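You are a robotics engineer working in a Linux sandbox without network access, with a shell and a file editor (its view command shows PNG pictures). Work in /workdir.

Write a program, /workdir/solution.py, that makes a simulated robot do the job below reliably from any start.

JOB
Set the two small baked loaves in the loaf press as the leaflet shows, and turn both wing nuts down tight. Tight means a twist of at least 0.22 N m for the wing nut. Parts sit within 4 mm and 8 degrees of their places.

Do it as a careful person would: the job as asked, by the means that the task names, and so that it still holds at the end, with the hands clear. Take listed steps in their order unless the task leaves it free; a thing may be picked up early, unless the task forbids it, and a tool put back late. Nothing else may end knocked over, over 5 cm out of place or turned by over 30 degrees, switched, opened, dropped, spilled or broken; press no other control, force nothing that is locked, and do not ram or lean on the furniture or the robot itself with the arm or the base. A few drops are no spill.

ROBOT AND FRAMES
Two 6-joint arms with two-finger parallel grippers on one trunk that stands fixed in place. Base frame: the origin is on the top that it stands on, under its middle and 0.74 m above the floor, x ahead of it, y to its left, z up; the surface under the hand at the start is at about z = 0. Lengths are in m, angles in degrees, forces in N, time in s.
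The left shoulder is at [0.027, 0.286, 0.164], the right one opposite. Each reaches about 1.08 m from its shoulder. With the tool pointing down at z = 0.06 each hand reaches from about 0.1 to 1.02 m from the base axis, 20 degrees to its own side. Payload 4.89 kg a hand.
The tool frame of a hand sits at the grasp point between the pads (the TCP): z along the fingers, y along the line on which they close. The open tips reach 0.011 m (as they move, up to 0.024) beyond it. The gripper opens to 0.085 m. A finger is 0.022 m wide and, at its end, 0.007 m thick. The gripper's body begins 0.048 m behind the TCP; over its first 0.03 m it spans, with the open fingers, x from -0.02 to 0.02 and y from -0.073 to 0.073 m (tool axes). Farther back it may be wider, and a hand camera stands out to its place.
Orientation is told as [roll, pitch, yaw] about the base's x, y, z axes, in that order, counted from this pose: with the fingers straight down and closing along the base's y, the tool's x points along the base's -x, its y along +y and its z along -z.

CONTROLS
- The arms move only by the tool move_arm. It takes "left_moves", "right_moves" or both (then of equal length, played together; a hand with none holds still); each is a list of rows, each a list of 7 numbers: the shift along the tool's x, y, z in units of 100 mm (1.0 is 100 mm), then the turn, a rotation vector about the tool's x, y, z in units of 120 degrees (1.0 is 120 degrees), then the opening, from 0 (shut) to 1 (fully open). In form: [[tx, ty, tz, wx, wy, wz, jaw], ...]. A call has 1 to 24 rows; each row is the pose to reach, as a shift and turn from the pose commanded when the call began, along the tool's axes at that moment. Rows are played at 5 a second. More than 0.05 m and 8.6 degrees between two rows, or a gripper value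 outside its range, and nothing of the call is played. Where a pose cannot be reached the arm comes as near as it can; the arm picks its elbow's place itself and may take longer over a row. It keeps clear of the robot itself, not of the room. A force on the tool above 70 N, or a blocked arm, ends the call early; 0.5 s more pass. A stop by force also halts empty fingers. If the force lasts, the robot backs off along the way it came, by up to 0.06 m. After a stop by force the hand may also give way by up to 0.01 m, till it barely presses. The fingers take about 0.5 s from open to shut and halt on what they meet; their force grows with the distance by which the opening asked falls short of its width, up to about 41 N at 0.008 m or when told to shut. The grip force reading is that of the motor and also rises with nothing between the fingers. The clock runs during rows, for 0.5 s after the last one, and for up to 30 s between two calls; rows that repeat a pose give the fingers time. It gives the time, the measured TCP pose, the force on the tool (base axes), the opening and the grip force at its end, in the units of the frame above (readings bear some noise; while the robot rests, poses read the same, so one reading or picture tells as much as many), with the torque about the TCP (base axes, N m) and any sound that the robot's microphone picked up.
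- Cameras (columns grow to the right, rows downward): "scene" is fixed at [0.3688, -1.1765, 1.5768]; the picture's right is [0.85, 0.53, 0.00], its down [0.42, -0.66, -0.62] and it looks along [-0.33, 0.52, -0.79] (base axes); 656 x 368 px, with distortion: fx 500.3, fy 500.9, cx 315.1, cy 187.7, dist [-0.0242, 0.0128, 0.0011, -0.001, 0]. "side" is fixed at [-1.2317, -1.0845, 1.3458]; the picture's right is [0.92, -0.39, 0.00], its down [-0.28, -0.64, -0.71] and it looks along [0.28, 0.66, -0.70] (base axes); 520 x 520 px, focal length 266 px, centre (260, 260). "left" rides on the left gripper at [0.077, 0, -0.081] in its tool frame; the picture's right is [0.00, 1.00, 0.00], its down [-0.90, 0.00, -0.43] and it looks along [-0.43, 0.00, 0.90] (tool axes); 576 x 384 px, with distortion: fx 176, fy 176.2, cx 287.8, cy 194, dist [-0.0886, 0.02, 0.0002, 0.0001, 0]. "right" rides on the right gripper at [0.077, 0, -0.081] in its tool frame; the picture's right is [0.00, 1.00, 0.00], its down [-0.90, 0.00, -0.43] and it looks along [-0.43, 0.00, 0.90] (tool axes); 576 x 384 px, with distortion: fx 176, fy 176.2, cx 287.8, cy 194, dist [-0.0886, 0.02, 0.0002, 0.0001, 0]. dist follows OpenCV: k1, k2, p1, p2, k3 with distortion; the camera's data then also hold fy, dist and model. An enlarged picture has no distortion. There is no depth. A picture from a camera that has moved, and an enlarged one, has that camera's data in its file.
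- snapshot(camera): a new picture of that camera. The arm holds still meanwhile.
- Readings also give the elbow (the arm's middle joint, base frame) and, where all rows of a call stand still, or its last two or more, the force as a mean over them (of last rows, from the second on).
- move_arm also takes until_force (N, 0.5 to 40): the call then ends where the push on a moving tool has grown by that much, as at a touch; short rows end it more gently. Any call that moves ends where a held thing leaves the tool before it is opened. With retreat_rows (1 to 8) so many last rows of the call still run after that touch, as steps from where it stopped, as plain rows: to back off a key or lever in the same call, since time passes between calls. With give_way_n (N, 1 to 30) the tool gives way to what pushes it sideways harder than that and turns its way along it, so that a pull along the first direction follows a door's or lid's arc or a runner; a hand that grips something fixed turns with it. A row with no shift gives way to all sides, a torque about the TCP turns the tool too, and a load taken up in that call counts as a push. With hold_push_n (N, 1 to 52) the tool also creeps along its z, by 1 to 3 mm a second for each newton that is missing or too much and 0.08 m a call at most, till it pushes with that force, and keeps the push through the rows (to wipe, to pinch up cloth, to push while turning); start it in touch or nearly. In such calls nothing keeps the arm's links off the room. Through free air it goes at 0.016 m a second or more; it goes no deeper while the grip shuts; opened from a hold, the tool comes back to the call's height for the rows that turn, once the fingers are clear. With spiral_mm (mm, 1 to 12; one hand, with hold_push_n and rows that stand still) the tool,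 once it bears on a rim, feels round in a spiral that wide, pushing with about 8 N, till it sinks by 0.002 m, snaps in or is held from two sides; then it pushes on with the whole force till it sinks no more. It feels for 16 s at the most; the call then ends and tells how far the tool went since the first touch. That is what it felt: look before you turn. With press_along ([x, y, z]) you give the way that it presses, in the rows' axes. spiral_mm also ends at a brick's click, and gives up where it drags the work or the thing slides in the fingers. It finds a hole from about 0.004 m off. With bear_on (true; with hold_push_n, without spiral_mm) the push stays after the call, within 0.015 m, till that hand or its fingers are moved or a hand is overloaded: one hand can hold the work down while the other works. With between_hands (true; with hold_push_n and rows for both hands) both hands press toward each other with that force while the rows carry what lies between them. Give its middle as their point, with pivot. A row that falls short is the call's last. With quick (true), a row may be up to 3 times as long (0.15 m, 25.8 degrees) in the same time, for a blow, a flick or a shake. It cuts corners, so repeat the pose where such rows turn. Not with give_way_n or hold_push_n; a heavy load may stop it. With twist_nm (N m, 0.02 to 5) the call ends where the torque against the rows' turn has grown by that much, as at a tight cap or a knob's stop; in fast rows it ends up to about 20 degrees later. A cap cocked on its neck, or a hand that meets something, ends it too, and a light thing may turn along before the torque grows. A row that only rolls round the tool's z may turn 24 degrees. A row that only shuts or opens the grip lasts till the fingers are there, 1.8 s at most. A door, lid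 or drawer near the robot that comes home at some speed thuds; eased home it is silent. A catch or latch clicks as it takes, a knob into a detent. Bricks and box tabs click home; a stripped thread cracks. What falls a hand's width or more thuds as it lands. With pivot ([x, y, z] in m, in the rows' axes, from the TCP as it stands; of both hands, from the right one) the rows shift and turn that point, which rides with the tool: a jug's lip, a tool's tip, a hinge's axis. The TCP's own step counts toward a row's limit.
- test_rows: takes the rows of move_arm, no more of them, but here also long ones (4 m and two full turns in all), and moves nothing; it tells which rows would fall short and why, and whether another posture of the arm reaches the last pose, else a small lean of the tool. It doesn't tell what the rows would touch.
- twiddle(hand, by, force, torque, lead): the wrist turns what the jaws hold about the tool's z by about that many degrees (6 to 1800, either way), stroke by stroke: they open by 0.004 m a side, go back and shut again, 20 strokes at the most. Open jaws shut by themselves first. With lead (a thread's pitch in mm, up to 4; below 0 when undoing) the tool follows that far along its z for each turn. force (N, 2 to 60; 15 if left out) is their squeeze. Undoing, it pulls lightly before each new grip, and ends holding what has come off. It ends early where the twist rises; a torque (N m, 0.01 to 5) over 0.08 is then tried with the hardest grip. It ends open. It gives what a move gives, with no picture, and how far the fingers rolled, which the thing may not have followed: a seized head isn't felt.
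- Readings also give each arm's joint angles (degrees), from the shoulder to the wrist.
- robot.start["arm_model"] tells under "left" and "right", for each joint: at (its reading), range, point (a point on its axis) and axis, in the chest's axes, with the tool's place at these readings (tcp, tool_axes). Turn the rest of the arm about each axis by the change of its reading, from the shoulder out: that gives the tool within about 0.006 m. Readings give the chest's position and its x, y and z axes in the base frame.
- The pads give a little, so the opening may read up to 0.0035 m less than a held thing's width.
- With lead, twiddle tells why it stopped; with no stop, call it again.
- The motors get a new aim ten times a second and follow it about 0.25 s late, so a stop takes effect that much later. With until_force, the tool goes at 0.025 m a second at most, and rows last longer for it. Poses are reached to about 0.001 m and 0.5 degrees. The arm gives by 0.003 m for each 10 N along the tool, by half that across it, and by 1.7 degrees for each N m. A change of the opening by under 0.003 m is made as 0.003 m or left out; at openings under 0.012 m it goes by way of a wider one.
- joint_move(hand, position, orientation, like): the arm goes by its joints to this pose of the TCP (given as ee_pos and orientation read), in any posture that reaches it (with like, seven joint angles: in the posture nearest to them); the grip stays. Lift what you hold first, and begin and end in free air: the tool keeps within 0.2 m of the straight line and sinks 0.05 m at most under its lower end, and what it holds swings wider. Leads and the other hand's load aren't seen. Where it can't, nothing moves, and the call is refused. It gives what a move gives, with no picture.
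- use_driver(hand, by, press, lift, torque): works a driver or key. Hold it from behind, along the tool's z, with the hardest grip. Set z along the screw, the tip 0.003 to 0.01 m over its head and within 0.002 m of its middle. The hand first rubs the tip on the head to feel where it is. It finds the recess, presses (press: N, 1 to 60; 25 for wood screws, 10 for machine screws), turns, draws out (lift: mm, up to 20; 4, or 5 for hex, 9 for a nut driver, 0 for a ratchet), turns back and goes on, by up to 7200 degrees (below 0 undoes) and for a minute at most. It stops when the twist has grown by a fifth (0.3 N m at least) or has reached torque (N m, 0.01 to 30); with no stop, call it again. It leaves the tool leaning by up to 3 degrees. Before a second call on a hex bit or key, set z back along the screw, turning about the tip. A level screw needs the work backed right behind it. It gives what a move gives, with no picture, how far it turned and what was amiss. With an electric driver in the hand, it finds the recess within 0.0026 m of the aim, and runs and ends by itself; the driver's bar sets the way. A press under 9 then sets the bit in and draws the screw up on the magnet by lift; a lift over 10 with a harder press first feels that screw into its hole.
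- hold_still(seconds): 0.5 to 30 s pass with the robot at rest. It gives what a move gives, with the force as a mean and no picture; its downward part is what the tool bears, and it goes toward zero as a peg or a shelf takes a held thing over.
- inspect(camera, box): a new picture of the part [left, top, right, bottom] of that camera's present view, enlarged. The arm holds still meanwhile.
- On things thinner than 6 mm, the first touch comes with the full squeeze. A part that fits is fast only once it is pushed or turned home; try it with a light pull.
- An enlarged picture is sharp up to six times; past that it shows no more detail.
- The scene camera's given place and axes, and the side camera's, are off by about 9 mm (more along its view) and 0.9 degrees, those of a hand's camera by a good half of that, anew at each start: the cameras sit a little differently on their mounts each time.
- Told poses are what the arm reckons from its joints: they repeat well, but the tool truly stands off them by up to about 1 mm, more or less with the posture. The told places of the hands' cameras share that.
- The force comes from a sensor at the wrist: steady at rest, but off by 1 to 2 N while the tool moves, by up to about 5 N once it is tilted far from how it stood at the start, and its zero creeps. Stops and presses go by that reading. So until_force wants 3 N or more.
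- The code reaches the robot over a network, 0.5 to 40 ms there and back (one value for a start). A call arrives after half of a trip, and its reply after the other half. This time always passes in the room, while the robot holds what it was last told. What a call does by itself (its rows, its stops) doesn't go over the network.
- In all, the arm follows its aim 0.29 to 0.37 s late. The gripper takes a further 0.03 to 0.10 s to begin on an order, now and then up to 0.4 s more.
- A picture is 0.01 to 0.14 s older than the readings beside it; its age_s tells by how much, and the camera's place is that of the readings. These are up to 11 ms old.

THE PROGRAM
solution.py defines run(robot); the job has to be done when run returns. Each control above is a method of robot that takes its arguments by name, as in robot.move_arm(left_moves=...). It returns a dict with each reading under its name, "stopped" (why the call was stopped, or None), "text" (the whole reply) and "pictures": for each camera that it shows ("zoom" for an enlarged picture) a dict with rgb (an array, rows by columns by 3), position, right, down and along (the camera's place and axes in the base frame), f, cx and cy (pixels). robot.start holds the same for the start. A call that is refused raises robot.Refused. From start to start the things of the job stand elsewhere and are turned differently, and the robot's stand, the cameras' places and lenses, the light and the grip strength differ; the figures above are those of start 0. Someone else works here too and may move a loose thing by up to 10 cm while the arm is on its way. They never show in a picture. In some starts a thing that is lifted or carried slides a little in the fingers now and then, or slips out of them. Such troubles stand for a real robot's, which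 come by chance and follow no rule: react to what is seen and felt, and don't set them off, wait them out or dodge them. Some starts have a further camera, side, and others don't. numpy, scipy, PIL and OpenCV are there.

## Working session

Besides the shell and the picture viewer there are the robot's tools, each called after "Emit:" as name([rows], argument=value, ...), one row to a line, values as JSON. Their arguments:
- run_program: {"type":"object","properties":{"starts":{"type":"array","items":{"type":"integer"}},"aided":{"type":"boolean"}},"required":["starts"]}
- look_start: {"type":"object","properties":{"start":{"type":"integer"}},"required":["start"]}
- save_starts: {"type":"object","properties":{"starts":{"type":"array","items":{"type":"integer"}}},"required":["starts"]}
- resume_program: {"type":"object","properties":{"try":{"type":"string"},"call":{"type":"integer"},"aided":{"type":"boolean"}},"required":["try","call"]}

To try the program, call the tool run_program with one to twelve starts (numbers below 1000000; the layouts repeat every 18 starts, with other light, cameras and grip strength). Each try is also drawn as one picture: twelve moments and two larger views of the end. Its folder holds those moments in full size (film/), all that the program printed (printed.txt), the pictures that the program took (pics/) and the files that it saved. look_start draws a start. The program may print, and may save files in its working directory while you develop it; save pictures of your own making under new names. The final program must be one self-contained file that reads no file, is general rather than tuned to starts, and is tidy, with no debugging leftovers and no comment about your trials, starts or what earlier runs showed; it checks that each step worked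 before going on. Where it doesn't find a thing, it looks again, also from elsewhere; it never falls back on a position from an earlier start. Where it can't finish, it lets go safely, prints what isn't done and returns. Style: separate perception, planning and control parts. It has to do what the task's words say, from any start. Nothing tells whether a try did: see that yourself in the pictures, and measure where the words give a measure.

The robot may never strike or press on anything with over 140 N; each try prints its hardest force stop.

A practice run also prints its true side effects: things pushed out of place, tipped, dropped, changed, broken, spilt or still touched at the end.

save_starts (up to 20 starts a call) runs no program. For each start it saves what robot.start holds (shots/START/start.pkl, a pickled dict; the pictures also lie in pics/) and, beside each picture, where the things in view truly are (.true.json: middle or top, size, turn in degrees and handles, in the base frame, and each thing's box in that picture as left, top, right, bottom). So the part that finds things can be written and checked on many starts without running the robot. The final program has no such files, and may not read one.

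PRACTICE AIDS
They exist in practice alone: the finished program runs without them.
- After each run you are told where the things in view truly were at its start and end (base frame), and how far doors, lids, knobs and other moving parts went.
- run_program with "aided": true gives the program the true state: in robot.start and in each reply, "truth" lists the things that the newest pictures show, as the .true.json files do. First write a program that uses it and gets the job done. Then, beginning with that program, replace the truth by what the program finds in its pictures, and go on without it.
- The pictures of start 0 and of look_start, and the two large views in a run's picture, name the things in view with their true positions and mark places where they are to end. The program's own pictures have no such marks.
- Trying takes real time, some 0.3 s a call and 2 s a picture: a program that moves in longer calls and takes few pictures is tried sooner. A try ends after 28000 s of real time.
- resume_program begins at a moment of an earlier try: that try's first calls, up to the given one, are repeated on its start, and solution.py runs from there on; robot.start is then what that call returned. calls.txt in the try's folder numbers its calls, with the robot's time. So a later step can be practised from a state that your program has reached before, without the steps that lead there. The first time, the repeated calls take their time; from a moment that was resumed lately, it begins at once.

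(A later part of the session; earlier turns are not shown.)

```bash
cd /workdir && cat src/u_surveyor.py src/w_screwing.py src/f_scene.py
```

```text
def vantage(camera, point, yaw, lean, length):
    """The tool pose that sets a hand's camera at a distance from a point."""
    axes = turn(EZ, yaw) @ turn(EY, lean) @ DOWN
    return moved(axes, point - transform(axes, camera.mount[:3, 3] + length * EZ))


class Surveyor:
    """Moves the hand cameras about to calibrate them and to find things."""
    OVERLOOKS = {"left": ((0.46, 0.23), (0.26, 0.29)), "right": ((0.46, -0.18), (0.26, -0.25))}
    HALVES = {"left": (-0.04, 0.54), "right": (-0.5, 0.1)}
    SIDES = {"left": 1, "right": -1}
    CALIBRATION_SIGHTS = ((90, 10), (20, 30), (-20, -25), (-90, 25))  # yaw and lean
    SEARCH_SIGHTS, CLOSE_SIGHTS = ((-90, 10), (0, -12)), ((90, 24), (0, -26), (-90, 24))
    SWEEP = [np.array([x, y, 0.02]) for x in (0.18, 0.39, 0.6) for y in (-0.48, -0.24, 0.0, 0.24, 0.48)]
    GOOD_CALIBRATION = 0.5
    HEIGHTS = (0.4, 0.36, 0.43)

    def __init__(self, mover, cameras, scene):
        self.mover, self.cameras, self.scene = mover, cameras, scene
        self.heights = itertools.cycle(self.HEIGHTS)
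        self.calibrated = False
        self.missed = set()  # the parts that have been searched for everywhere in vain

    def look(self, hand, points, tiles=1):
        view = self.cameras[hand].look_at(points, tiles)
        if self.scene.leaflet is not None:
            view.add_screen(LEAFLET_SHAPE, self.scene.leaflet)
        return view

    def _look_past_load(self, hand, points):
        view, load = self.look(hand, points, tiles=2), self.mover.load
        if load and load.hand == hand:
            view.add_screen(load.thing.kind.shape, view.tool @ load.in_hand)
        return view

    def overlook(self):
        """For each hand, views of its half of the table, from another height than the last time."""
        views, height = {}, next(self.heights)
        for hand, spots in self.OVERLOOKS.items():
            corners = np.array([(x, y, 0.02) for x in Scene.REGION[:2] for y in self.HALVES[hand]])
            views[hand] = []
            for x, y in spots:
                self.mover.travel(hand, shift(x, y, height) @ turn(EZ, -90 * self.SIDES[hand]) @ DOWN)
                views[hand].append(self._look_past_load(hand, corners))
            self.mover.park(hand)
        return views

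    def survey(self):
        """Finds the board, calibrates both cameras on the bar, and then finds all the parts."""
        self.scene.leaflet = None
        by_hand = self.overlook()
        views = by_hand["left"] + by_hand["right"]
        for hand in HANDS:
            self.cameras[hand].green = board_hue(by_hand[hand])
            for view in by_hand[hand]:
                view.green = self.cameras[hand].green
        self._find_furniture(views)
        bar = find_bar(views, self.scene.board, Scene.REGION)
        if bar is None:
            raise Setback("the bar is not in sight")
        for hand in HANDS:
            self._calibrate(hand, bar, by_hand[hand])
        self._find_furniture(views)
        for view in views:
            view.add_screen(LEAFLET_SHAPE, self.scene.leaflet)
        self._find_lost(self.scene.things, views, Scene.REGION)
        self.scene.pegs = [PEG_SOLID.at(shift(*washer.middle[:2])) for washer in self.scene.of_kind(WASHER) if not washer.lost]
        self.calibrated = True

    def _find_furniture(self, views):
        board = find_board(views, Scene.REGION)
        if board is None:
            raise Setback("the board is not in sight")
        self.scene.board, self.scene.wall, self.scene.leaflet = board, board @ WALL_BEHIND_BOARD, find_leaflet(views, board)

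    def _find_lost(self, things, views, region):
        """Checks the loose parts that the views show, and finds the given lost ones and those that have gone from their places."""
        scene, held = self.scene, self.mover.load and self.mover.load.thing
        loose = [thing for thing in scene.things if thing is not held and (thing is scene.base or not thing.placed)]
        gone = [thing for thing in loose if not thing.lost and Finder(thing.kind, views, region, scene).misses(thing)]
        for thing in gone:
            scene.lose(thing)
        for kind in KINDS:
            wanted = [thing for thing in loose if thing.kind is kind and thing.lost and thing in [*things, *gone]]
            for T in Finder(kind, views, region, scene).find(len(wanted)):
                nearest = min((thing for thing in wanted if thing.lost), key=lambda thing: thing.pose is not None and distance(thing.pose, T))
                scene.record(nearest, T)

    def _calibrate(self, hand, bar, overlooks):
        camera, middle = self.cameras[hand], transform(bar, BAR.middle)
        around = transform(bar, block(310, 90, 0, 14))
        views = [self.look(hand, around) for _ in self._stations(hand, middle, self.CALIBRATION_SIGHTS, 0.26)]
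        if len(views) < 3:
            raise Setback("there is no room to look at the bar")
        hold, best = belief([0.01, 0.01, 0.1 * MM], [0.05, 0.05, 3]), (None, 0.0)
        for offset in [0 * EX] + [7 * MM * sign * axis for axis in (EX, EY, EZ) for sign in (-1, 1)]:
            found = calibrated_mount(camera.told_mount, moved(camera.told_mount, offset), views + overlooks, BAR.shape, bar, hold)
            best = max(best, found, key=lambda entry: entry[1])
        if best[1] < self.GOOD_CALIBRATION:
            raise Setback(f"the {hand} camera's views do not agree")
        camera.mount = best[0]
        for view in overlooks:
            view.remount(camera.mount)

    def stand_over(self, hand, point, yaw, lean, length):
        """Brings a camera as near to a wanted vantage as the room allows. Tells whether there is room at all."""
        self.mover.park(other(hand))
        reach = self.mover.router.reach(hand, floor=self.scene.unknown_height())
        inward = unit(np.array([0.36, 0.15 * self.SIDES[hand], point[2]]) - point)
        for pull, swerve, share, extra in itertools.product((0, 0.06, 0.12, 0.2), (0, 30, -30, 180), (1, 0.6, 0), (0, 0.02, 0.04, 0.07)):
            T = vantage(self.cameras[hand], point + pull * inward, yaw + swerve, share * lean, length + extra)
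            if reach.check(T[None], self.mover.arms.opening[hand])[1][0] > 8 * MM and self.mover.way(hand, T):
                self.mover.travel(hand, T)
                return True
        return False

    def _stations(self, hand, point, sights, length):
        """Takes a camera to each of the sights of a point for which there is room."""
        return (yaw for yaw, lean in sights if self.stand_over(hand, point, self.SIDES[hand] * yaw, lean, length))

    def _look_round(self, place, reach, sights, length):
        """Views of the region round a place, and that region."""
        hand, region = HANDS[bool(place[1] < self.scene.board[1, 3])], square(place, reach)
        corners = np.array([(x, y, z) for x in region[:2] for y in region[2:] for z in (0, place[2] + 0.02)])
        return [self._look_past_load(hand, corners) for _ in self._stations(hand, place, sights, length)], region

    def _search_round(self, thing, place):
        views, region = self._look_round(place * [1, 1, 0] + 0.02 * EZ, 0.12 + thing.kind.radius, self.SEARCH_SIGHTS, 0.33)
        if views:
            self._find_lost([thing], views, region)

    def _examine(self, thing):
        """Finds a part anew in close views from all round it, which show better how it lies."""
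        radius = thing.kind.radius
        views, region = self._look_round(thing.middle, radius + 0.03, self.CLOSE_SIGHTS, 0.17 + 0.6 * radius)
        if len(views) > 1:
            self.scene.lose(thing)
            self._find_lost([thing], views, region)
            if thing.lost:
                self.scene.refute(thing)

    def search(self, thing):
        """Looks for a lost part: round where it was last seen, then over the whole table, and then place by place."""
        last = transform(self.scene.board, 0 * EZ) if thing.pose is None else thing.middle
        places = sorted(self.SWEEP, key=lambda place: np.linalg.norm(place - last))
        for place in [last] * (thing.pose is not None) + [None] + places:
            if place is None:
                self.refresh()
            else:
                self._search_round(thing, place)
            if not thing.lost:
                self._examine(thing)
            if not thing.lost:
                return
        failure = Unfinished if thing in self.missed else Setback
        self.missed.add(thing)
        raise failure(f"a {thing.kind.name} is not to be found")

    def refresh(self):
        """Looks over the whole table for the board and all the loose parts."""
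        for hand in HANDS:
            self.mover.park(hand)
        views = sum(self.overlook().values(), [])
        board = find_board(views, Scene.REGION)
        if board is not None and (distance(board, self.scene.board) > 5 * MM or turn_between(board, self.scene.board) > 1.5):
            self.scene.move_board(board)
        self._find_lost(self.scene.things, views, Scene.REGION)


class Screwing:
    """Turns a wing nut down its stud in half turns, and then tight."""
    PITCH = 1.25 * MM
    DROP = 7 * MM                 # from the first thread down to the washer
    OPENING = 54 * MM
    SEATED, TIGHT = 0.12, 0.5    # N m; the second is well over what the job asks, and does not yet drag the base
    MOST_STROKES, FORK_SWEEP = 16, 87

    def __init__(self, handler, seat):
        self.handler, self.mover, self.arms = handler, handler.mover, handler.arms
        self.seat = seat
        self.seated = self.tight = False

    @property
    def nut(self):
        return self.seat.thing

    @property
    def axis(self):
        """The frame of the nut when it is down."""
        return self.seat.pose @ shift(z=-self.DROP)

    @property
    def height(self):
        return (inverse(self.axis) @ self.nut.pose)[2, 3]

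    @property
    def yaw(self):
        return heading((inverse(self.axis) @ self.nut.pose)[:3, 0])

    def _tool(self, grip, yaw):
        return self.axis @ shift(z=max(self.height, 0.0)) @ turn(EZ, yaw) @ grip.tool

    def _wings_near(self, yaw):
        return yaw + (self.yaw - yaw + 90) % 180 - 90

    def _look(self):
        """Corrects the places of the base and of the nut on its stud."""
        view = self.handler.surveyor.look(self.handler.hand, around(NUT, self.nut.pose, 25 * MM))
        self.handler.measure_host(self.seat, view)
        hold = belief([0.7 * MM, 0.7 * MM, 2 * MM], [1, 1, 15])
        guesses = [self.axis @ shift(z=self.height + rise) @ turn(EZ, self.yaw + yaw) for rise in (0, 3 * MM) for yaw in range(0, 180, 20)]
        fit = max((self.handler.scene.fitted(self.nut, [view], guess, 3 * MM, hold) for guess in guesses), key=lambda fit: fit.score)
        if fit.score < NUT.least_score:
            if self.height > self.DROP - 2 * MM:  # not yet on the thread, it may have come off
                self.nut.lost, self.nut.placed, self.seat.thing = True, False, None
            raise Setback("a wing nut is not seen on its stud")
        self.nut.pose = fit.pose

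    def _stand_at_wings(self, grip, opening, yaws, sweep):
        """Brings open fingers down round the nut. Returns the yaws of the tool and of the end of its free turn."""
        frame = self.axis @ shift(z=max(self.height, 0.0))
        for hand, first in self.handler.planner.turnings(frame, grip, opening, yaws, sweep)[:12]:
            self.mover.park(other(hand))
            self.handler.hand, self.arms.opening[hand] = hand, opening
            yaw = self._wings_near(first - 89)
            above = moved(self._tool(grip, yaw), 0.035 * EZ)
            if self.mover.way(hand, above, [self._tool(grip, a) for a in [yaw, *np.linspace(first, first - sweep, 4)]]):
                break
        else:
            raise Setback("no hand has room to turn a wing nut")
        self.mover.travel(hand, above)
        self.handler.measure_base()
        self._look()
        if abs(self._wings_near(yaw) - yaw) > 15:
            raise Setback("a wing nut stands otherwise than was planned for")
        yaw = self._wings_near(yaw)
        self.arms.go(hand, moved(self._tool(grip, yaw), 0.025 * EZ))
        if self.mover.feel(hand, self._tool(grip, yaw), 6, 5 * MM):
            raise Setback("the fingers met something on the way to a wing nut")
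        return yaw, first - sweep

    def _turn(self, grip, first, last, step, **options):
        yaws = np.linspace(first, last, int(np.ceil(abs(last - first) / step)) + 2)[1:]
        return self.arms.play(self.handler.hand, [self._tool(grip, yaw) for yaw in yaws], **options)

    def _leave(self):
        self.mover.slide(self.handler.hand, 0.035 * EZ)
        self.arms.settle(self.handler.hand)
        self._look()

    def run_down(self):
        """Turns the nut by its wing tips until it meets the washer. The first strokes press it onto the thread."""
        yaw, last = self._stand_at_wings(SCREWING_GRIP, self.OPENING, range(0, 360, 15), 180)
        hand, pressed = self.handler.hand, 2 * (self.height > self.DROP - 2.5 * MM)
        for stroke in range(self.MOST_STROKES):
            self.arms.set_jaws(hand, 0.0)
            if abs(self.arms.gap(hand) - SCREWING_GRIP.width) > 4 * MM:
                raise Setback("a wing nut is not between the fingers")
            options = {"hold_push_n": 5} if stroke < pressed else {"twist_nm": self.SEATED}
            stopped = self._turn(SCREWING_GRIP, yaw, last, 8, **options)
            lower = max(self.height - self.PITCH * (yaw - last) / 360, 0.0)
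            wings = heading((inverse(self.axis) @ self.arms.pose(hand) @ inverse(SCREWING_GRIP.tool))[:3, 0])
            self.nut.pose = self.axis @ shift(z=lower) @ turn(EZ, wings)
            self.arms.set_jaws(hand, self.OPENING)
            if stopped:
                break
            yaw = last + 180
            self._turn(SCREWING_GRIP, wings, yaw, 8)
        self._leave()
        self.seated = bool(stopped) and self.height < 2 * MM
        if not self.seated:
            raise Setback("a wing nut does not come down on its washer")

    def tighten(self):
        """Turns the nut on in small steps, with its wings between the fingers as in a fork, until it is tight."""
        yaw, last = self._stand_at_wings(FORK_GRIP, FORK_GRIP.width, (self.yaw, self.yaw + 180), self.FORK_SWEEP)
        hand = self.handler.hand
        self.arms.rest()
        zero, twist = self.arms.torque(hand)[2], 0.0
        for step in itertools.chain([24], itertools.repeat(2)):
            if twist >= self.TIGHT or yaw - step < last or self._turn(FORK_GRIP, yaw, yaw - step, 6):
                break
            yaw, twist = yaw - step, self.arms.torque(hand)[2] - zero
        self._turn(FORK_GRIP, yaw, yaw + 18, 6)
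        self._leave()
        self.tight = twist >= self.TIGHT and self.height < 2 * MM
        if not self.tight:
            self.seated = twist > self.SEATED
            raise Setback("a wing nut is not yet tight")


class Scene:
    """What is known of the work place: the robot's stand, the wall, the board, the leaflet and the parts."""
    REGION = (0.05, 0.64, -0.5, 0.54)
    SURROUNDINGS = [drum_solid(100, 0, 1200),              # the robot's mast
                    box_solid(2000, 800, 0, 200, y=1050)]  # the counter to the left, with its things
    LOOSE_HEIGHT, PRESS_HEIGHT, LEAFLET_HEIGHT = 0.075, 0.17, 0.28

    def __init__(self, feet, hands):
        self.fixtures = self.SURROUNDINGS + [drum_solid(165, 0, 55).at(shift(*foot[:2])) for foot in feet]
        # Until the board has been seen, the wall may stand right behind the hands.
        self.wall = shift(x=max(0.63, *(place[0] + 0.08 for place in hands))) @ turn(EZ, -90)
        self.board = self.leaflet = None
        self.pegs = []  # those of the board, on which the washers lie
        self.things = [Thing(kind, lost=True) for kind in KINDS for _ in range(kind.count)]
        self.base = self.of_kind(BASE)[0]

    def of_kind(self, kind):
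        return [thing for thing in self.things if thing.kind is kind]

    def known(self, without=()):
        return [thing for thing in self.things if not thing.lost and thing not in without]

    def unknown_height(self):
        """The height under which things may stand that are not where they are thought to be."""
        return self.LEAFLET_HEIGHT if self.leaflet is None else self.PRESS_HEIGHT if self.base.lost else self.LOOSE_HEIGHT

    def furniture(self):
        """The solids that have nothing to do with the job."""
        return self.fixtures + [WALL_SOLID.at(self.wall)] + ([] if self.leaflet is None else [LEAFLET_SOLID.at(self.leaflet)])

    def bodies(self, without=()):
        """The solids of the parts and of the pegs."""
        return self.pegs + [solid for thing in self.known(without) for solid in thing.solids()]

    def floor(self):
        """The table and the bare board."""
        return Ground([] if self.board is None else [BOARD_SOLID.at(self.board)])

    def heap(self, without=()):
        """The table with the board and all that lies on them."""
        return Ground(self.floor().solids + self.bodies(without))

    def solids(self, without=()):
        return self.furniture() + self.heap(without).solids

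    def fitted(self, thing, views, guess, reach, hold):
        """A fit of a part's pose that leaves out the edges which other parts hide."""
        for view in views:
            view.blockers = [(near.kind.walls or near.kind.shape, near.pose) for near in self.known([thing])
                             if distance(near.pose, guess) < near.kind.radius + thing.kind.radius + 0.1]
        fit = fit_shape(thing.kind.shape, guess, views, reach, hold)
        if thing.kind.is_round:
            fit.pose = unspun(fit.pose, guess)
        return fit

    def move_board(self, T):
        self.pegs, self.board = [peg.at(T @ inverse(self.board)) for peg in self.pegs], T

    def refute(self, thing):
        """Notes that a close look has not shown a part in the pose on record."""
        thing.refuted += (thing.pose,)
        self.lose(thing)

    def lose(self, thing):
        """Marks a part as one to be searched for. What has been placed on the base is lost along with it."""
        for other_thing in self.things:
            other_thing.lost |= other_thing is thing or (thing is self.base and other_thing.placed)

    def record(self, thing, T):
        """Notes where a part has been found. What has been placed on the base has moved along with it."""
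        if thing is self.base and thing.pose is not None:
            T = min(T @ BASE.symmetries, key=lambda variant: turn_between(variant, thing.pose))
            for rider in self.things:
                if rider.placed and rider is not thing:
                    rider.pose, rider.lost = T @ inverse(thing.pose) @ rider.pose, False
        thing.pose, thing.lost = T, False
```

```bash
cd /workdir && cat dev/acc.py; python3 dev/acc.py runs/034_* runs/033_* | tail -70; ls runs/034_start144; cat dev/trace.py
```

```text
"""acc.py RUNS: how far the parts end from their nominal places on the base"""
import sys,glob,pickle,numpy as np
np.set_printoptions(precision=1,suppress=True,linewidth=200)
rows={}
for d in sys.argv[1:]:
    f=open(d+'/log.pkl','rb'); T=[]
    while True:
        try: e=pickle.load(f)
        except Exception: break
        if e['reply'].get('pictures') and e['reply'].get('truth'): T.append(e['reply']['truth'])
    if 'both wing nuts are tight' not in open(d+'/printed.txt').read(): continue
    last={}
    for L in T:
        b=[t for t in L if t['name']=='press base']
        if not b: continue
        b=b[0]; a=np.radians(b['yaw']); a=a if np.sin(a)>0 else a+np.pi; R=np.array([[np.cos(a),np.sin(a)],[-np.sin(a),np.cos(a)]])
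        for t in L:
            p=R@(np.array(t['centre'][:2])-b['centre'][:2])*1e3; k=t['name'].split()[-1]
            if k in('mould','loaf','plate','spacer') and abs(p[1])<10 and abs(abs(p[0])-52)<10: last[k,np.sign(p[0])]=np.r_[p-[52*np.sign(p[0]),0],(t['yaw']-b['yaw']+90)%180-90 if k!='spacer' else 0]
    for (k,s),v in last.items(): rows.setdefault(k,[]).append((np.hypot(*v[:2]),v,d[-12:],s))
for k,r in rows.items():
    V=np.array([x[1] for x in r]); print(k,len(r),'mean',V.mean(0),'sd',V.std(0),'max yaw',abs(V[:,2]).max(),'worst',[(round(float(x[0]),1),x[2],x[1][:2].round(1).tolist()) for x in sorted(r,key=lambda x:-x[0])[:5]])
mould 46 mean [-0.3 -0.4  0. ] sd [0.6 0.7 0.3] max yaw 1.0 worst [(2.1, '034_start148', [-0.7, -2.0]), (1.8, '033_start127', [0.4, -1.7]), (1.5, '034_start140', [0.8, -1.3]), (1.4, '034_start139', [-1.0, 1.0]), (1.4, '033_start128', [-1.0, -1.0])]
loaf 46 mean [-0.  -0.7  0.2] sd [1.4 1.6 1.4] max yaw 5.0 worst [(3.6, '033_start128', [-3.0, -2.0]), (3.6, '033_start135', [-3.0, -2.0]), (3.4, '034_start138', [3.2, 1.2]), (3.4, '034_start140', [0.0, -3.4]), (3.2, '033_start126', [2.3, 2.2])]
plate 46 mean [-0.7 -0.8  0. ] sd [0.9 0.8 0.5] max yaw 1.0 worst [(3.0, '034_start148', [-0.5, -3.0]), (2.8, '034_start141', [-2.0, -2.0]), (2.5, '033_start126', [-2.2, -1.2]), (2.4, '034_start140', [0.9, -2.2]), (2.3, '034_start143', [-1.5, -1.7])]
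spacer 46 mean [-0.9 -1.2  0. ] sd [1.1 1.  0. ] max yaw 0.0 worst [(3.8, '034_start148', [0.7, -3.8]), (3.6, '034_start141', [-3.0, -2.0]), (3.4, '034_start140', [1.0, -3.2]), (3.2, '034_start141', [-3.0, -1.0]), (3.1, '033_start134', [-3.0, -0.9])]
calls.txt
film
film.png
finds.pkl
fits.pkl
log.pkl
notes.txt
pics
printed.txt
solution.py
import time,sys,pickle,traceback
_R=[None]; _LOG=open('notes.txt','w')
def note(*a,loud=False):
    t=_R[0].last.get('t',0) if _R[0] else 0
    line=f"{t:5.0f} #{_R[0].n} "+' '.join(str(x) for x in a); _LOG.write(line+'\n'); _LOG.flush()
np.set_printoptions(precision=1,suppress=True,linewidth=200)
NAMES={'base':'base','bar':'bar','mould':'mould','plate':'plate','loaf':'baked loaf','spacer':'spacer','washer':'washer','wing nut':'nut'}
def true_err(kind,T):
    tr=[t for t in _R[0].truth if NAMES[kind.name] in t['name'] and 'leaflet' not in t['name']]
    if not tr: return '-'
    m=transform(T,kind.middle); c=min(tr,key=lambda t:np.linalg.norm(m-t['centre']))
    tilt=angle(T[:3,2],EZ); tilt=min(tilt,180-tilt) if kind.flips else tilt
    return f"err{(m-c['centre'])*1e3} yaw{(heading(T[:3,0])-c['yaw']+90)%180-90 if kind.turns==2 else 0:.1f} tilt{tilt:.1f}/{c['tilt']}"
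def wrap(cls,name,before=None,after=None):
    f=getattr(cls,name)
    def g(self,*a,**k):
        if before: before(self,*a,**k)
        r=f(self,*a,**k)
        if after: after(self,r,*a,**k)
        return r
    setattr(cls,name,g)
_FITS=open('fits.pkl','wb')
def _fitted(s,r,thing,views,guess,reach,hold):
    who=sys._getframe(2).f_code.co_name; v=views[0]
    pickle.dump(dict(n=_R[0].n-1,who=who,kind=thing.kind.name,guess=guess,pose=r.pose,score=r.score,seen=r.seen,reach=reach,hold=hold,cam=v.camera,tool=v.tool,f=v.f,centre=v.centre,green=v.green,nviews=len(views),things=[(t.kind.name,t.pose,t is thing) for t in s.known()],leaflet=s.leaflet,board=s.board),_FITS); _FITS.flush()
    if not(who=='_measure_hold' and reach>3*MM) and who!='<genexpr>': note('  fit',who,thing.kind.name,f'{r.score:.2f} seen{r.seen:.2f} d',difference(r.pose,guess)*np.r_[[1e3]*3,[57.3]*3],true_err(thing.kind,r.pose))
wrap(Scene,'fitted',after=_fitted)
wrap(Handler,'pick',before=lambda s,t:note('PICK DRAG',t.hand,t.thing.middle*1e3,round(heading(t.trail[0][:3,0])),'->',t.trail[-1][:3,3]*1e3,round(heading(t.trail[-1][:3,0])),f'cost {t.cost:.1f} tilt {angle(t.pick.tool[:3,2],-EZ):.0f}') if isinstance(t,Drag) else note('PICK',t.thing.kind.name,t.hand,t.thing.middle*1e3,f'cost {t.grip.cost:.1f}+{t.pick.cost:.1f}+{t.place.cost:.1f} tilt {angle(t.pick.tool[:3,2],-EZ):.0f}/{angle(t.place.tool[:3,2],-EZ):.0f}','STAGE'*(t.seat.host is None)),
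     after=lambda s,r,t:note('  held gap',round(s.arms.gap(s.hand)*1e3,1),'N',s.arms.squeeze(s.hand),'F',s.arms.force(s.hand)))
wrap(Handler,'_measure_hold',before=lambda s,v:setattr(s,'_b',s.mover.load.in_hand),after=lambda s,r,v:note('  in hand d',difference(s.mover.load.in_hand,s._b)*np.r_[[1e3]*3,[57.3]*3]))
wrap(Handler,'unload',before=lambda s:note('UNLOAD'))
_tl=top_likeness
def top_likeness(*a):
    r=_tl(*a); note(f'  likeness {r:.2f}'); return r
wrap(Mover,'feel',before=lambda s,h,*a:setattr(s,'_f',s.arms.force(h)),after=lambda s,r,h,T,*a:note('  feel',r,'left',(s.arms.pose(h)-T)[:3,3]*1e3,'dF',s.arms.force(h)-s._f))
wrap(Mover,'rehearses',after=lambda s,r,t:r or note('  rehearsal fails',t.thing.kind.name,t.hand,round(t.cost,1)))
wrap(Arms,'can_play',after=lambda s,r,h,p:r or note('  cannot play',_R[0].text[:150]))
wrap(Surveyor,'search',before=lambda s,t:note('SEARCH',t.kind.name,None if t.pose is None else t.middle*1e3),after=lambda s,r,t:note('  found',t.middle*1e3,true_err(t.kind,t.pose)))
wrap(Surveyor,'_examine',before=lambda s,t:note('  EXAMINE',t.middle*1e3,true_err(t.kind,t.pose)))
wrap(Scene,'lose',before=lambda s,t:sys._getframe(2).f_code.co_name=='_find_lost' and note('  GONE',t.kind.name,t.middle*1e3))
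wrap(Surveyor,'refresh',before=lambda s:note('REFRESH'),after=lambda s,r:note('  lost',[t.kind.name for t in s.scene.things if t.lost]))
wrap(Surveyor,'survey',after=lambda s,r:note('SURVEYED',[t.kind.name for t in s.scene.things if t.lost],[(s.cameras[h].mount-s.cameras[h].told_mount)[:3,3]*1e3 for h in HANDS]))
wrap(Screwing,'_look',after=lambda s,r:note('  nut height',round(s.height*1e3,1),'yaw',round(s.yaw),true_err(NUT,s.nut.pose)))
wrap(Screwing,'_turn',after=lambda s,r,g,a,b,step,**k:step<20 and note('  turn',round(a),round(b),k or '',(r or '')[-30:],'tw',s.arms.torque(s.handler.hand)[2],'F',s.arms.force(s.handler.hand),'h',round(s.height*1e3,1),'gap',round(s.arms.gap(s.handler.hand)*1e3,1)))
_print=print
def print(*a):
    _print(*a)
    if a and not str(a[0]).startswith(' '): note('>>>',*a)
    if sys.exc_info()[0] and sys.exc_info()[0] not in (Setback,Unfinished): traceback.print_exc(file=_LOG); _print(traceback.format_exc(limit=-1,chain=False)[-300:])
_run=run
def run(robot):
    t0=time.time(); _R[0]=robot=Recorder(robot)
    try: _run(robot)
    except Exception: traceback.print_exc(file=_LOG); _print(traceback.format_exc(limit=-1,chain=False)[-300:])
    note('END real',round(time.time()-t0))
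```

```bash
cd /workdir && cat dev/rec.py dev/logs.py; cat src/c_shapes.py src/d_kinds.py
```

```text
class Recorder:
    """dev only: logs every call and reply to log.pkl (pictures as PNG bytes)"""
    def __init__(s,robot):
        s._r=robot; s.start=robot.start; s.Refused=robot.Refused; s.f=open('log.pkl','wb'); s.tag=None; s.n=0; s.truth=[]; s.last={}; s.truths=[]
        s._put('start',{},robot.start)
    def _put(s,name,kw,r):
        import pickle,cv2
        q={k:v for k,v in r.items() if k!='pictures'}
        if r.get('pictures'): s.truth=r.get('truth') or []; s.truths.append(s.truth)
        s.text=r.get('text','')
        if 't' in r: s.last=q
        q['pictures']={c:{**{k:v for k,v in p.items() if k!='rgb'},'png':cv2.imencode('.png',p['rgb'])[1].tobytes()} for c,p in r.get('pictures',{}).items()}
        pickle.dump(dict(name=name,kw=kw,reply=q,tag=s.tag,n=s.n),s.f); s.f.flush(); s.n+=1
    def __getattr__(s,name):
        def call(**kw):
            r=getattr(s._r,name)(**kw); s._put(name,kw,r); return r
        return call
import pickle,cv2,numpy as np,glob
def load(run):
    path=glob.glob(f'/workdir/runs/{int(run):03d}_*/log.pkl')[0] if str(run).isdigit() else run
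    f=open(path,'rb'); out=[]
    while True:
        try: out.append(pickle.load(f))
        except (EOFError,pickle.UnpicklingError): return out
def pic(e,cam='zoom'):
    p=dict(e['reply']['pictures'][cam]); p['rgb']=cv2.imdecode(np.frombuffer(p['png'],np.uint8),1); return p
def sheet(ims,out,cols=3,size=(576,384),labels=None):
    from PIL import Image
    w,h=size; M=np.zeros((h*((len(ims)+cols-1)//cols),w*cols,3),np.uint8)
    for k,i in enumerate(ims):
        s=min(w/i.shape[1],h/i.shape[0]); i=cv2.resize(i,(int(i.shape[1]*s),int(i.shape[0]*s)),interpolation=cv2.INTER_AREA if s<1 else cv2.INTER_CUBIC)
        if labels: cv2.putText(i,str(labels[k]),(3,13),0,0.45,(255,255,0),1,cv2.LINE_AA)
        M[(k//cols)*h:(k//cols)*h+i.shape[0],(k%cols)*w:(k%cols)*w+i.shape[1]]=i
    Image.fromarray(M).save(out)


# ======================================================================================
# The parts of the loaf press. Each has its origin under its middle and x along its length.
# Their measures are in millimetres.
# ======================================================================================

STUD_X, SHOULDER_Z, STUD_TOP_Z = 125, 100, 136.5
SEAT_X, SEAT_Z = 52, 18
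RIDGES = [ridge for side, end in itertools.product((-1, 1), repeat=2) for ridge in (  # length, width, bottom, top, x and y
    (3, 66, 17, 22, side * SEAT_X + end * 48.5, 0), *((35, 3, 17, 22, side * SEAT_X + end * 29.5, y) for y in (-31.5, 31.5)))]


def block(length, width, bottom, top, x=0.0, y=0.0, inset=0.0):
    """Corners of a box given in millimetres."""
    dx, dy = length / 2 - inset, width / 2 - inset
    return MM * np.array(list(itertools.product((x - dx, x + dx), (y - dy, y + dy), (bottom + inset, top - inset))))


def ring(diameter, z, x=0.0, sides=32):
    """Points of a level circle given in millimetres."""
    a = np.arange(sides) * 2 * np.pi / sides
    return MM * np.c_[x + diameter / 2 * np.cos(a), diameter / 2 * np.sin(a), np.full(sides, z)]


def drum(diameter, bottom, top, x=0.0):
    return np.vstack([ring(diameter, bottom, x), ring(diameter, top, x)])


def rounded_oblong(length, width, radius, z):
    """Points of a level rectangle with round corners given in millimetres."""
    return MM * np.array([(sx * (length / 2 - radius) + radius * np.cos(a), sy * (width / 2 - radius) + radius * np.sin(a), z)
                          for k, (sx, sy) in enumerate(((1, 1), (-1, 1), (-1, -1), (1, -1)))
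                          for a in np.radians(90 * k + np.array([0, 30, 60, 90]))])


def tube_shape(diameter, bore, height, spacing):
    shape = Shape(spacing).add_solid(drum(diameter, 0, height))
    return shape.add_loop(ring(bore, height, sides=20), EZ).add_loop(ring(bore, 0, sides=20), -EZ)


def base_shape():
    shape = Shape(7 * MM).add_solid(block(290, 100, 0, 18, inset=3), 3 * MM, creases=False)
    for ridge in RIDGES:
        shape.add_solid(block(*ridge))
    for x in (-STUD_X, STUD_X):
        shape.add_solid(drum(15, 18, SHOULDER_Z, x))
    shape.spacing = 2 * MM
    for x in (-STUD_X, STUD_X):
        shape.add_solid(np.vstack([drum(7.8, SHOULDER_Z, STUD_TOP_Z - 2, x), ring(5.7, STUD_TOP_Z, x)]))
    return shape


def bar_shape():
    shape = Shape(5 * MM).add_solid(block(284, 32, 0, 14))
    for x in (-STUD_X, STUD_X):
        shape.add_loop(ring(10, 14, x, 16), EZ).add_loop(ring(10, 0, x, 16), -EZ)
    return shape


def mould_shape():
    outer = np.vstack([rounded_oblong(91.5, 57.5, 6, z) for z in (0, 54)])
    return Shape(4 * MM).add_solid(outer).add_loop(rounded_oblong(86.7, 53.3, 3.5, 54), EZ)


def mould_walls():
    """The mould as a hollow thing, with the edges inside it."""
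    shape = Shape(4 * MM).add_solid(block(88, 54, 0, 2.5), edges=False)
    for side in (-1, 1):
        shape.add_solid(block(88, 2, 0, 54, y=side * 27.7), edges=False).add_solid(block(2, 54, 0, 54, x=side * 44.6), edges=False)
    floor = block(84, 50.4, 4, 4)[[0, 2, 6, 4]]
    for corner in floor:
        shape.add_edge(corner, corner + 48 * MM * EZ, -np.sign(corner[0]) * EX, -np.sign(corner[1]) * EY)
    return shape.add_loop(floor, EZ)


def plate_shape():
    shape = Shape(3 * MM).add_solid(block(83, 49, 0, 8, inset=1.7), 1.7 * MM, creases=False)
    return shape.add_solid(np.vstack([drum(16, 8, 25.4), ring(12, 29)]))


WING = [(7, 2.6), (18.7, 6.2), (21, 16.8), (20.6, 18.8), (19, 20.2), (14, 21.1), (12, 20.2), (7, 11.8)]


def nut_shape():
    shape = tube_shape(17, 8.7, 12, 1.5 * MM)
    for side in (-1, 1):
        shape.add_solid(MM * np.array([(side * x, y, z) for x, z in WING for y in (-1.85, 1.85)]))
    return shape


@functools.lru_cache(128)
def hand_shape(gap):
    """The fingers and the palm at an opening, as far as they can block the hand camera's sight."""
    y, z = gap / 2 / MM, finger_reach(gap) / MM
    shape = Shape(1).add_solid(block(40, 60, -110, -48), edges=False)
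    for side in (-1, 1):
        pieces = [block(23, 8, z - 38, z + 0.5, y=y + 3.8), block(16, 14, z - 42, z - 6, y=y + 7),
                  np.vstack([block(40, 16, z - 50, z - 37, y=y + 9), block(30, 14, z - 58, z - 44, y=y + 27),
                             block(40, 66, -92, -80, y=36)])]
        for corners in pieces:
            shape.add_solid(corners * [1, side, 1], edges=False)
    return shape


def box_solid(length, width, bottom, top, x=0.0, y=0.0, radius=0.0):
    return Solid(shift(x * MM, y * MM, (bottom + top) / 2 * MM), MM * np.array([length, width, top - bottom]) / 2, radius * MM)


def drum_solid(diameter, bottom, top, x=0.0):
    return box_solid(diameter, diameter, bottom, top, x, radius=diameter / 2)


@dataclass
class Rest:
    """A way in which a part can lie on a level floor."""
    tip: np.ndarray         # its turn from upright
    period: float           # the turn about the vertical that brings it to the same look
    usual: bool = True
    rolls: bool = False     # whether it may also have rolled about its own z
    raised: float = 0.0     # the height of a holder under it

    @property
    def tilt(self):
        return angle(self.tip[:3, 2], EZ)


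@dataclass
class Kind:
    name: str
    count: int
    material: str
    shape: Shape
    solids: list
    rests: list
    turns: int              # how many turns about its z leave it looking the same
    least_score: float      # a right fit to a close view scores more than this
    flips: bool = False     # whether it is the same upside down
    yaw_step: float = 15.0  # how finely its turn has to be guessed before a fit
    walls: Shape = None     # if it is hollow
    colour_level: float = 0.7  # the share of its height at which its colour shows best from above
    teeters: tuple = ()     # tilts from which it falls upright, for standing it up with a less steep hand

    def __post_init__(self):
        corners = self.shape.corners
        self.middle = (corners.min(0) + corners.max(0)) / 2
        self.radius = np.linalg.norm(corners - self.middle, axis=1).max()
        self.skin = np.vstack([corners, self.shape.samples[:, :3]])
        self.surface = sparse(np.vstack([self.skin, self.shape.face_points()]), np.clip(self.radius / 14, 2 * MM, 7 * MM))
        self.centre = np.average([solid.frame[:3, 3] for solid in self.solids], 0, [solid.half.prod() for solid in self.solids])  # of its mass
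        self.flip = shift(z=2 * self.middle[2]) @ turn(EX, 180)
        flips = [np.eye(4), self.flip][:1 + self.flips]
        self.symmetries = np.array([turn(EZ, 360 * k / self.turns) @ flip for flip in flips for k in range(self.turns)])

    @property
    def is_round(self):
        return self.turns > 2

    @property
    def tint(self):
        """The material that tells it from the table, from which wooden parts differ only by being yellower."""
        return "yellow wood" if self.material == "wood" else self.material

    @property
    def landings(self):
        """The ways in which it may be let go on a level floor."""
        return [rest for rest in self.rests if rest.usual and not rest.raised] + [Rest(tip, 360) for tip in self.teeters]

    def landed(self, T):
        """The pose in which it comes to rest when it is let go on a level floor."""
        if not any(5 < angle(T[:3, 2], EZ) < angle(tip[:3, 2], EZ) + 10 for tip in self.teeters):
            return T
        points = transform(T, self.skin)
        pivot = points[points[:, 2].argmin()]
        return shift(*pivot) @ aligning(T[:3, 2], EZ) @ shift(*-pivot) @ T

    def is_alike(self, A, B):
        """Whether it looks about the same in two poses."""
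        return any(distance(A, T) < 4 * MM and turn_between(A, T) < 10 for T in B @ self.symmetries)

    def lying(self, rest, yaw):
        """Its pose in a rest with its middle at the origin."""
        return turn(EZ, yaw) @ rest.tip @ shift(*-self.middle)


UPRIGHT = np.eye(4)
BASE = Kind("base", 1, "blue", base_shape(),
            [box_solid(290, 100, 0, SEAT_Z)] + [box_solid(*ridge) for ridge in RIDGES]
            + [drum_solid(*size, x) for x in (-STUD_X, STUD_X) for size in ((15, SEAT_Z, SHOULDER_Z), (8, SHOULDER_Z, STUD_TOP_Z))],
            [Rest(UPRIGHT, 180)], turns=2, least_score=0.38, yaw_step=3)
BAR = Kind("bar", 1, "wood", bar_shape(), [box_solid(284, 32, 0, 14)],
           [Rest(UPRIGHT, 180), Rest(turn(EX, 90), 180, usual=False)], turns=2, least_score=0.55, flips=True, yaw_step=2)
MOULD = Kind("mould", 2, "grey", mould_shape(),
             [box_solid(91.5, 2.5, 0, 54, y=y) for y in (-27.5, 27.5)]
             + [box_solid(2.5, 57.5, 0, 54, x=x) for x in (-44.5, 44.5)] + [box_solid(91.5, 57.5, 0, 3)],
             [Rest(UPRIGHT, 180), Rest(turn(EX, 180), 180, usual=False)]
             + [Rest(turn(axis, tip), 180, usual=False) for axis in (EX, EY) for tip in (-90, 90)],
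             turns=2, least_score=0.38, yaw_step=7.5, walls=mould_walls(), colour_level=1)
PLATE = Kind("plate", 2, "grey", plate_shape(), [box_solid(83, 49, 0, 8), drum_solid(16, 8, 29)],
             [Rest(UPRIGHT, 180), Rest(turn(EX, 131), 360, usual=False), Rest(turn(EY, 149), 360, usual=False),
              Rest(turn(EX, 180), 180, usual=False)], turns=2, least_score=0.4, yaw_step=7.5, teeters=(turn(EX, 50), turn(EY, 60)))
LOAF = Kind("loaf", 2, "crust", Shape(3 * MM).add_solid(block(82, 48, 0, 40, inset=5.5), 5.5 * MM, creases=False),
            [box_solid(82, 48, 0, 40, radius=5)],
            [Rest(UPRIGHT, 180), Rest(turn(EX, 90), 180, usual=False), Rest(turn(EY, 90), 180, usual=False)],
            turns=2, least_score=0.33, flips=True, yaw_step=7.5)
SPACER = Kind("spacer", 2, "wood", tube_shape(32, 17.3, 30, 2.5 * MM), [drum_solid(32, 0, 30)],
              [Rest(UPRIGHT, 0), Rest(turn(EX, 90), 180, rolls=True)], turns=24, least_score=0.5, flips=True, yaw_step=22.5)
WASHER = Kind("washer", 2, "grey", tube_shape(24, 8.8, 4, 2 * MM), [drum_solid(24, 0, 4)],
              [Rest(UPRIGHT, 0, raised=8 * MM), Rest(UPRIGHT, 0)], turns=24, least_score=0.5, flips=True)
NUT = Kind("wing nut", 2, "grey", nut_shape(), [drum_solid(17, 0, 12), box_solid(42, 3.7, 4, 21)],
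           [Rest(UPRIGHT, 180), Rest(turn(EX, 90), 360, rolls=True), Rest(turn(EX, 124), 360, usual=False)],
           turns=2, least_score=0.52, yaw_step=20, teeters=(turn(EX, 26),))
KINDS = (BASE, BAR, MOULD, PLATE, LOAF, SPACER, WASHER, NUT)

BOARD_SHAPE = Shape(12 * MM).add_solid(block(680, 310, 0, 12, inset=1), 1 * MM, creases=False)
BOARD_SOLID = box_solid(680, 310, 0, 12)
PEG_SOLID = drum_solid(13, 12, 25)
LEAFLET_SHAPE = Shape(12 * MM).add_solid(block(420, 326, -0.5, 0.5, y=163), creases=False)
LEAFLET_SOLID = box_solid(424, 332, -150, 4, y=163)
LEAFLET_BEHIND_BOARD = shift(y=0.164) @ turn(EX, 54)
WALL_SOLID = box_solid(3000, 400, 0, 1200, y=200)  # with the window sill that stands out from it
WALL_BEHIND_BOARD = shift(y=0.36)


@dataclass(eq=False)
class Thing:
    kind: Kind
    pose: np.ndarray = None  # where it is, or was last seen
    lost: bool = False
    placed: bool = False
    refuted: tuple = ()      # poses in which a close look has not shown it

    @property
    def middle(self):
        return transform(self.pose, self.kind.middle)

    def resting_belief(self):
        """How far a closer look may correct the pose of the part where it rests."""
        upright, lying = abs(self.pose[2, 2]) > 0.9995, abs(self.pose[2, 2]) < 0.03
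        if upright or lying:
            return resting_belief(self.pose, True, lying and any(rest.rolls for rest in self.kind.rests), 3 * MM)
        return belief([3 * MM, 3 * MM, 0.4 * MM], [1.5, 1.5, 5])

    def solids(self):
        return [solid.at(self.pose) for solid in self.kind.solids]
```

```bash
cd /workdir && grep -n "PICK" runs/034_start148/notes.txt | head -30; awk '/PICK plate/{f=1} /PICK bar/{f=0} f' runs/034_start148/notes.txt | cut -c1-170 | head -90
```

```text
2:  112 #84 PICK wing nut left [321.5 161.4  20.5] cost 3.0+0.4+2.1 tilt 12/52 STAGE
13:  157 #115 PICK wing nut right [359.9 -41.9  20.3] cost 0.0+1.6+2.6 tilt 0/64 STAGE
26:  206 #153 PICK mould left [503.8 307.1  38.9] cost 0.0+0.0+0.2 tilt 0/0 
50:  261 #208 PICK mould left [365.5 266.8  38.5] cost 0.0+0.0+0.3 tilt 0/0 
65:  311 #246 PICK loaf right [ 498.2 -287.7   30.7] cost 0.0+0.6+1.0 tilt 29/30 
83:  343 #281 PICK loaf right [ 212.6 -288.5   31. ] cost 0.0+0.6+1.1 tilt 30/30 
101:  376 #316 PICK plate right [470.4 -85.7  26.5] cost 0.0+0.1+0.1 tilt 0/0 
117:  414 #347 PICK plate right [ 400.  -350.9   25.3] cost 0.0+0.1+0.2 tilt 14/0 
133:  463 #383 PICK spacer left [250.6 310.2  27.1] cost 0.0+0.2+0.3 tilt 15/15 
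149:  497 #414 PICK spacer left [199.3 305.6  29.9] cost 0.3+1.6+1.5 tilt 50/45 
156:  536 #462 PICK spacer left [192.4 304.3  19.8] cost 0.0+0.4+1.5 tilt 25/45 
172:  573 #493 PICK bar left [397.3  -5.4  19.1] cost 0.0+0.2+0.2 tilt 1/0 
188:  608 #524 PICK washer left [470.5 135.2  21.4] cost 0.0+0.1+0.1 tilt 0/0 
204:  643 #555 PICK washer left [470.5  79.8  21.2] cost 0.0+0.1+0.3 tilt 0/0 
220:  675 #586 PICK wing nut left [246.9 201.6  22.3] cost 0.0+0.0+0.1 tilt 0/0 
236:  715 #620 PICK wing nut right [ 363.6 -210.9   22.2] cost 0.0+0.0+0.1 tilt 0/0 
  376 #316 PICK plate right [470.4 -85.7  26.5] cost 0.0+0.1+0.1 tilt 0/0 
  388 #320   fit refit plate 0.72 seen0.98 d [-0.3  1.  -0.1 -0.1 -0.   0.2] err[ 0.1  0.3 -0.6] yaw0.5 tilt0.1/0
  393 #322   feel False left [-0.1 -0.  -0.7] dF [-0.2  0.4 -0.6]
  394 #324   fit refit plate 0.85 seen0.78 d [-0.  -0.  -0.1 -0.1  0.   0. ] err[ 0.1  0.3 -0.7] yaw0.5 tilt0.1/0
  394 #324   fit refit plate 0.78 seen0.88 d [ 0.1  0.1 -0.2 -0.1 -0.  -0. ] err[ 0.1  0.5 -0.9] yaw0.5 tilt0.2/0
  399 #329   held gap 16.0 N 34.1 F [ 0.5 -0.2 -1.1]
  404 #336   fit measure_base base 0.80 seen0.33 d [-0.4  0.4 -0.   0.1 -0.1 -0. ] err[0.2 0.4 0.5] yaw0.2 tilt0.1/0
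  404 #337   fit _measure_hold plate 0.86 seen0.66 d [-0.2  0.1  0.1 -0.2 -0.4 -0.1] err[-0.2  0.8 -0.2] yaw-0.1 tilt0.6/1
  404 #337   in hand d [-0.1  0.2 -0.1  0.4  0.2  0.1]
  404 #337   fit measure_host mould 0.63 seen0.37 d [-0.7  0.2  0.1 -0.1  0.  -0.4] err[-0.1  0.4  0.9] yaw-0.5 tilt0.4/0
  407 #340   fit _measure_hold plate 0.85 seen0.66 d [-0.   0.1  0.6  1.2 -0.3  0.2] err[-0.2  0.   0.2] yaw-0.5 tilt1.7/1
  407 #340   in hand d [-0.1  0.  -0.6  0.1 -1.2 -0.2]
  407 #340   fit measure_host mould 0.65 seen0.50 d [-0.3  0.  -0.  -0.1  0.   0.2] err[-0.5  0.5  0.8] yaw-0.2 tilt0.3/0
  410 #342   feel False left [ 0.3 -0.5  0. ] dF [-0.2  0.3  0.5]
  414 #346   fit finds_seated plate 0.67 seen0.81 d [ 0.1 -0.8 -0.9 -0.5  0.2  0.4] err[-0.3 -0.4  0.6] yaw0.2 tilt0.3/0
  414 #346   likeness 1.00
  414 #347 PICK plate right [ 400.  -350.9   25.3] cost 0.0+0.1+0.2 tilt 14/0 
  424 #352   fit refit plate 0.77 seen0.94 d [-0.1 -0.6 -0.4  0.3 -0.   0.1] err[-0.1 -0.5 -1.1] yaw-0.4 tilt14.4/14
  428 #354   feel False left [ 1.  -0.1  0.6] dF [ 0.  -0.2 -0.4]
  429 #356   fit refit plate 0.76 seen0.78 d [ 0.4 -0.2  0.  -0.2 -0.2  0. ] err[ 0.3 -0.7 -1. ] yaw-0.3 tilt14.2/14
  429 #356   fit refit plate 0.74 seen0.86 d [-0.3  0.1 -0.1  0.1  0.3 -0.1] err[ 0.  -0.6 -1.1] yaw-0.5 tilt14.3/14
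  436 #361   held gap 16.0 N 33.9 F [ 0.9 -0.7 -0.9]
  444 #369   fit measure_base base 0.83 seen0.24 d [-0.   0.1 -0.   0.  -0.   0.1] err[0.1 0.5 0.5] yaw0.3 tilt0.1/0
  444 #370   fit _measure_hold plate 0.92 seen0.65 d [-0.2  0.1  0.3  0.  -0.2  0.3] err[-0.   0.1  0.1] yaw-0.6 tilt0.4/1
  444 #370   in hand d [-0.1  0.2 -0.3  0.2 -0.1 -0.3]
  444 #370   fit measure_host mould 0.60 seen0.38 d [ 0.8 -1.1  0.  -0.1  0.  -0.1] err[ 0.3 -0.6  0.4] yaw-0.5 tilt0.3/0
  447 #373   fit _measure_hold plate 0.90 seen0.66 d [-0.1  0.1 -0.   0.1  0.1  0.1] err[ 0.3 -0.   0. ] yaw-0.5 tilt0.3/1
  447 #373   in hand d [-0.1  0.1  0.  -0.1 -0.  -0.1]
  447 #373   fit measure_host mould 0.60 seen0.49 d [-0.7 -0.   0.1 -0.1  0.  -0. ] err[-0.5 -0.6  0.5] yaw-0.5 tilt0.3/0
  450 #375   feel False left [-0.   0.2 -0.4] dF [-0.1  0.   0.3]
  454 #379   fit finds_seated plate 0.75 seen0.82 d [ 0.   0.  -0.8 -0.5  0.1  0. ] err[ 0.5  0.4 -0.7] yaw-0.5 tilt0.3/0
  454 #379   likeness 1.00
  463 #383 PICK spacer left [250.6 310.2  27.1] cost 0.0+0.2+0.3 tilt 15/15 
  468 #387   fit refit spacer 0.92 seen1.00 d [ 0.  -0.2  0.   0.   0.   0. ] err[0.6 0.  0.1] yaw0.0 tilt0.0/0
  472 #389   feel False left [ 0.4 -0.2  0.1] dF [ 0.8 -0.1  0.3]
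  474 #391   fit refit spacer 0.94 seen1.00 d [ 0.1  0.2  0.   0.   0.  -0. ] err[0.7 0.2 0.1] yaw0.0 tilt0.0/0
  474 #391   fit refit spacer 0.92 seen1.00 d [-0.1 -0.1  0.1  0.   0.  -0. ] err[0.6 0.1 0.2] yaw0.0 tilt0.0/0
  479 #396   held gap 31.9 N 32.5 F [ 1.2 -0.5  0.4]
  486 #403   fit measure_base base 0.76 seen0.39 d [ 0.2 -0.5 -0.1  0.2 -0.1 -0.1] err[ 0.2 -0.3  0.4] yaw0.2 tilt0.1/0
  486 #404   fit _measure_hold spacer 0.84 seen0.84 d [-0.3  0.3 -0.1 -0.3 -0.2 -0. ] err[ 0.3 -0.   0.7] yaw0.0 tilt0.8/1
  486 #404   in hand d [ 0.3 -0.2  0.2 -0.1 -0.3 -0. ]
  486 #404   fit measure_host plate 0.83 seen0.34 d [ 0.1 -0.3 -0.3 -0.   0.   0.1] err[ 0.8 -0.7 -0.8] yaw-0.4 tilt0.1/0
  489 #407   fit _measure_hold spacer 0.84 seen0.84 d [-0.1 -0.1 -0.2  0.1  0.2 -0. ] err[-0.1 -0.7  0.6] yaw0.0 tilt0.1/0
  489 #407   in hand d [-0.1 -0.1  0.2  0.2  0.1  0.1]
  489 #407   fit measure_host plate 0.94 seen0.26 d [-0.1 -0.2 -0.  -0.   0.   0.1] err[ 0.7 -0.8 -0.9] yaw-0.3 tilt0.1/0
  493 #409   feel False left [ 0.4 -0.2  0.2] dF [0.2 0.1 0. ]
  497 #413   fit finds_seated spacer 0.89 seen1.00 d [ 0.4 -0.5  0.2  0.2  0.   0. ] err[ 0.1 -0.4 -0.4] yaw0.0 tilt0.1/0
  497 #413   likeness 1.00
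  497 #414 PICK spacer left [199.3 305.6  29.9] cost 0.3+1.6+1.5 tilt 50/45 
  505 #418   fit refit spacer 0.41 seen1.00 d [-2.2 -0.1 -0.1  0.   0.3  0.4] err[5.1 1.5 9.8] yaw0.0 tilt84.9/30
  505 #418 >>> Setback: a spacer is not where it was.
  508 #421 SEARCH spacer [199.3 305.6  29.9]
  518 #437   fit misses wing nut 0.63 seen1.00 d [-0.2 -1.  -0.2 -0.   0.1  2.1] err[ 0.8 -0.4 -0.9] yaw0.1 tilt0.1/0
  518 #437   EXAMINE [192.5 304.4  18.8] err[ 0.5  0.4 -1.2] yaw0.0 tilt29.7/30
  536 #461   found [192.4 304.3  19.8] err[ 0.4  0.3 -0.2] yaw0.0 tilt29.5/30
  536 #462 PICK spacer left [192.4 304.3  19.8] cost 0.0+0.4+1.5 tilt 25/45 
  545 #466   fit refit spacer 0.90 seen1.00 d [ 0.  -0.5  0.3 -0.1 -0.  -0.1] err[ 0.4 -0.2  0. ] yaw0.0 tilt29.6/30
  549 #468   feel False left [ 0.1 -0.5 -0.3] dF [0.4 0.9 0.6]
  550 #470   fit refit spacer 0.95 seen1.00 d [-0.2  0.   0.1  0.4  0.6  0.1] err[ 0.3 -0.3  0.2] yaw0.0 tilt28.9/30
  550 #470   fit refit spacer 0.91 seen1.00 d [-0.1 -0.   0.3 -0.2 -0.3 -0.1] err[ 0.2 -0.3  0.5] yaw0.0 tilt29.2/30
  556 #475   held gap 31.2 N 33.5 F [ 1.9 -1.2  0.6]
  562 #482   fit measure_base base 0.79 seen0.34 d [ 0.  -0.3  0.1 -0.   0.1  0. ] err[ 0.4 -0.5  0.6] yaw0.2 tilt0.0/0
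  562 #483   fit _measure_hold spacer 0.91 seen0.85 d [-0.2  0.   0.3  0.6  0.2  0. ] err[ 0.1 -0.2  0.6] yaw0.0 tilt0.9/0
  562 #483   in hand d [ 0.4 -0.1 -0.1 -0.3  0.4 -0.3]
  562 #483   fit measure_host plate 0.87 seen0.16 d [-0.   0.2 -0.2 -0.  -0.  -0.3] err[-0.1 -1.1  0.3] yaw-0.1 tilt0.2/0
  564 #486   fit _measure_hold spacer 0.91 seen0.85 d [-0.1  0.   0.2  0.1  0.2  0. ] err[ 0.3 -0.6  0.4] yaw0.0 tilt0.4/1
  564 #486   in hand d [ 0.2 -0.  -0.1 -0.   0.2 -0. ]
  564 #486   fit measure_host plate 0.83 seen0.18 d [ 0.3 -0.1 -0.1 -0.   0.  -0.1] err[ 0.2 -1.2  0.2] yaw-0.2 tilt0.2/0
  569 #488   feel False left [ 0.1  0.3 -0.3] dF [0.  0.1 1.3]
  573 #492   fit finds_seated spacer 0.95 seen1.00 d [-0.1  0.2  0.1 -0.  -0.   0. ] err[ 0.1 -1.  -0.4] yaw0.0 tilt0.2/0
  573 #492   likeness 0.99
```

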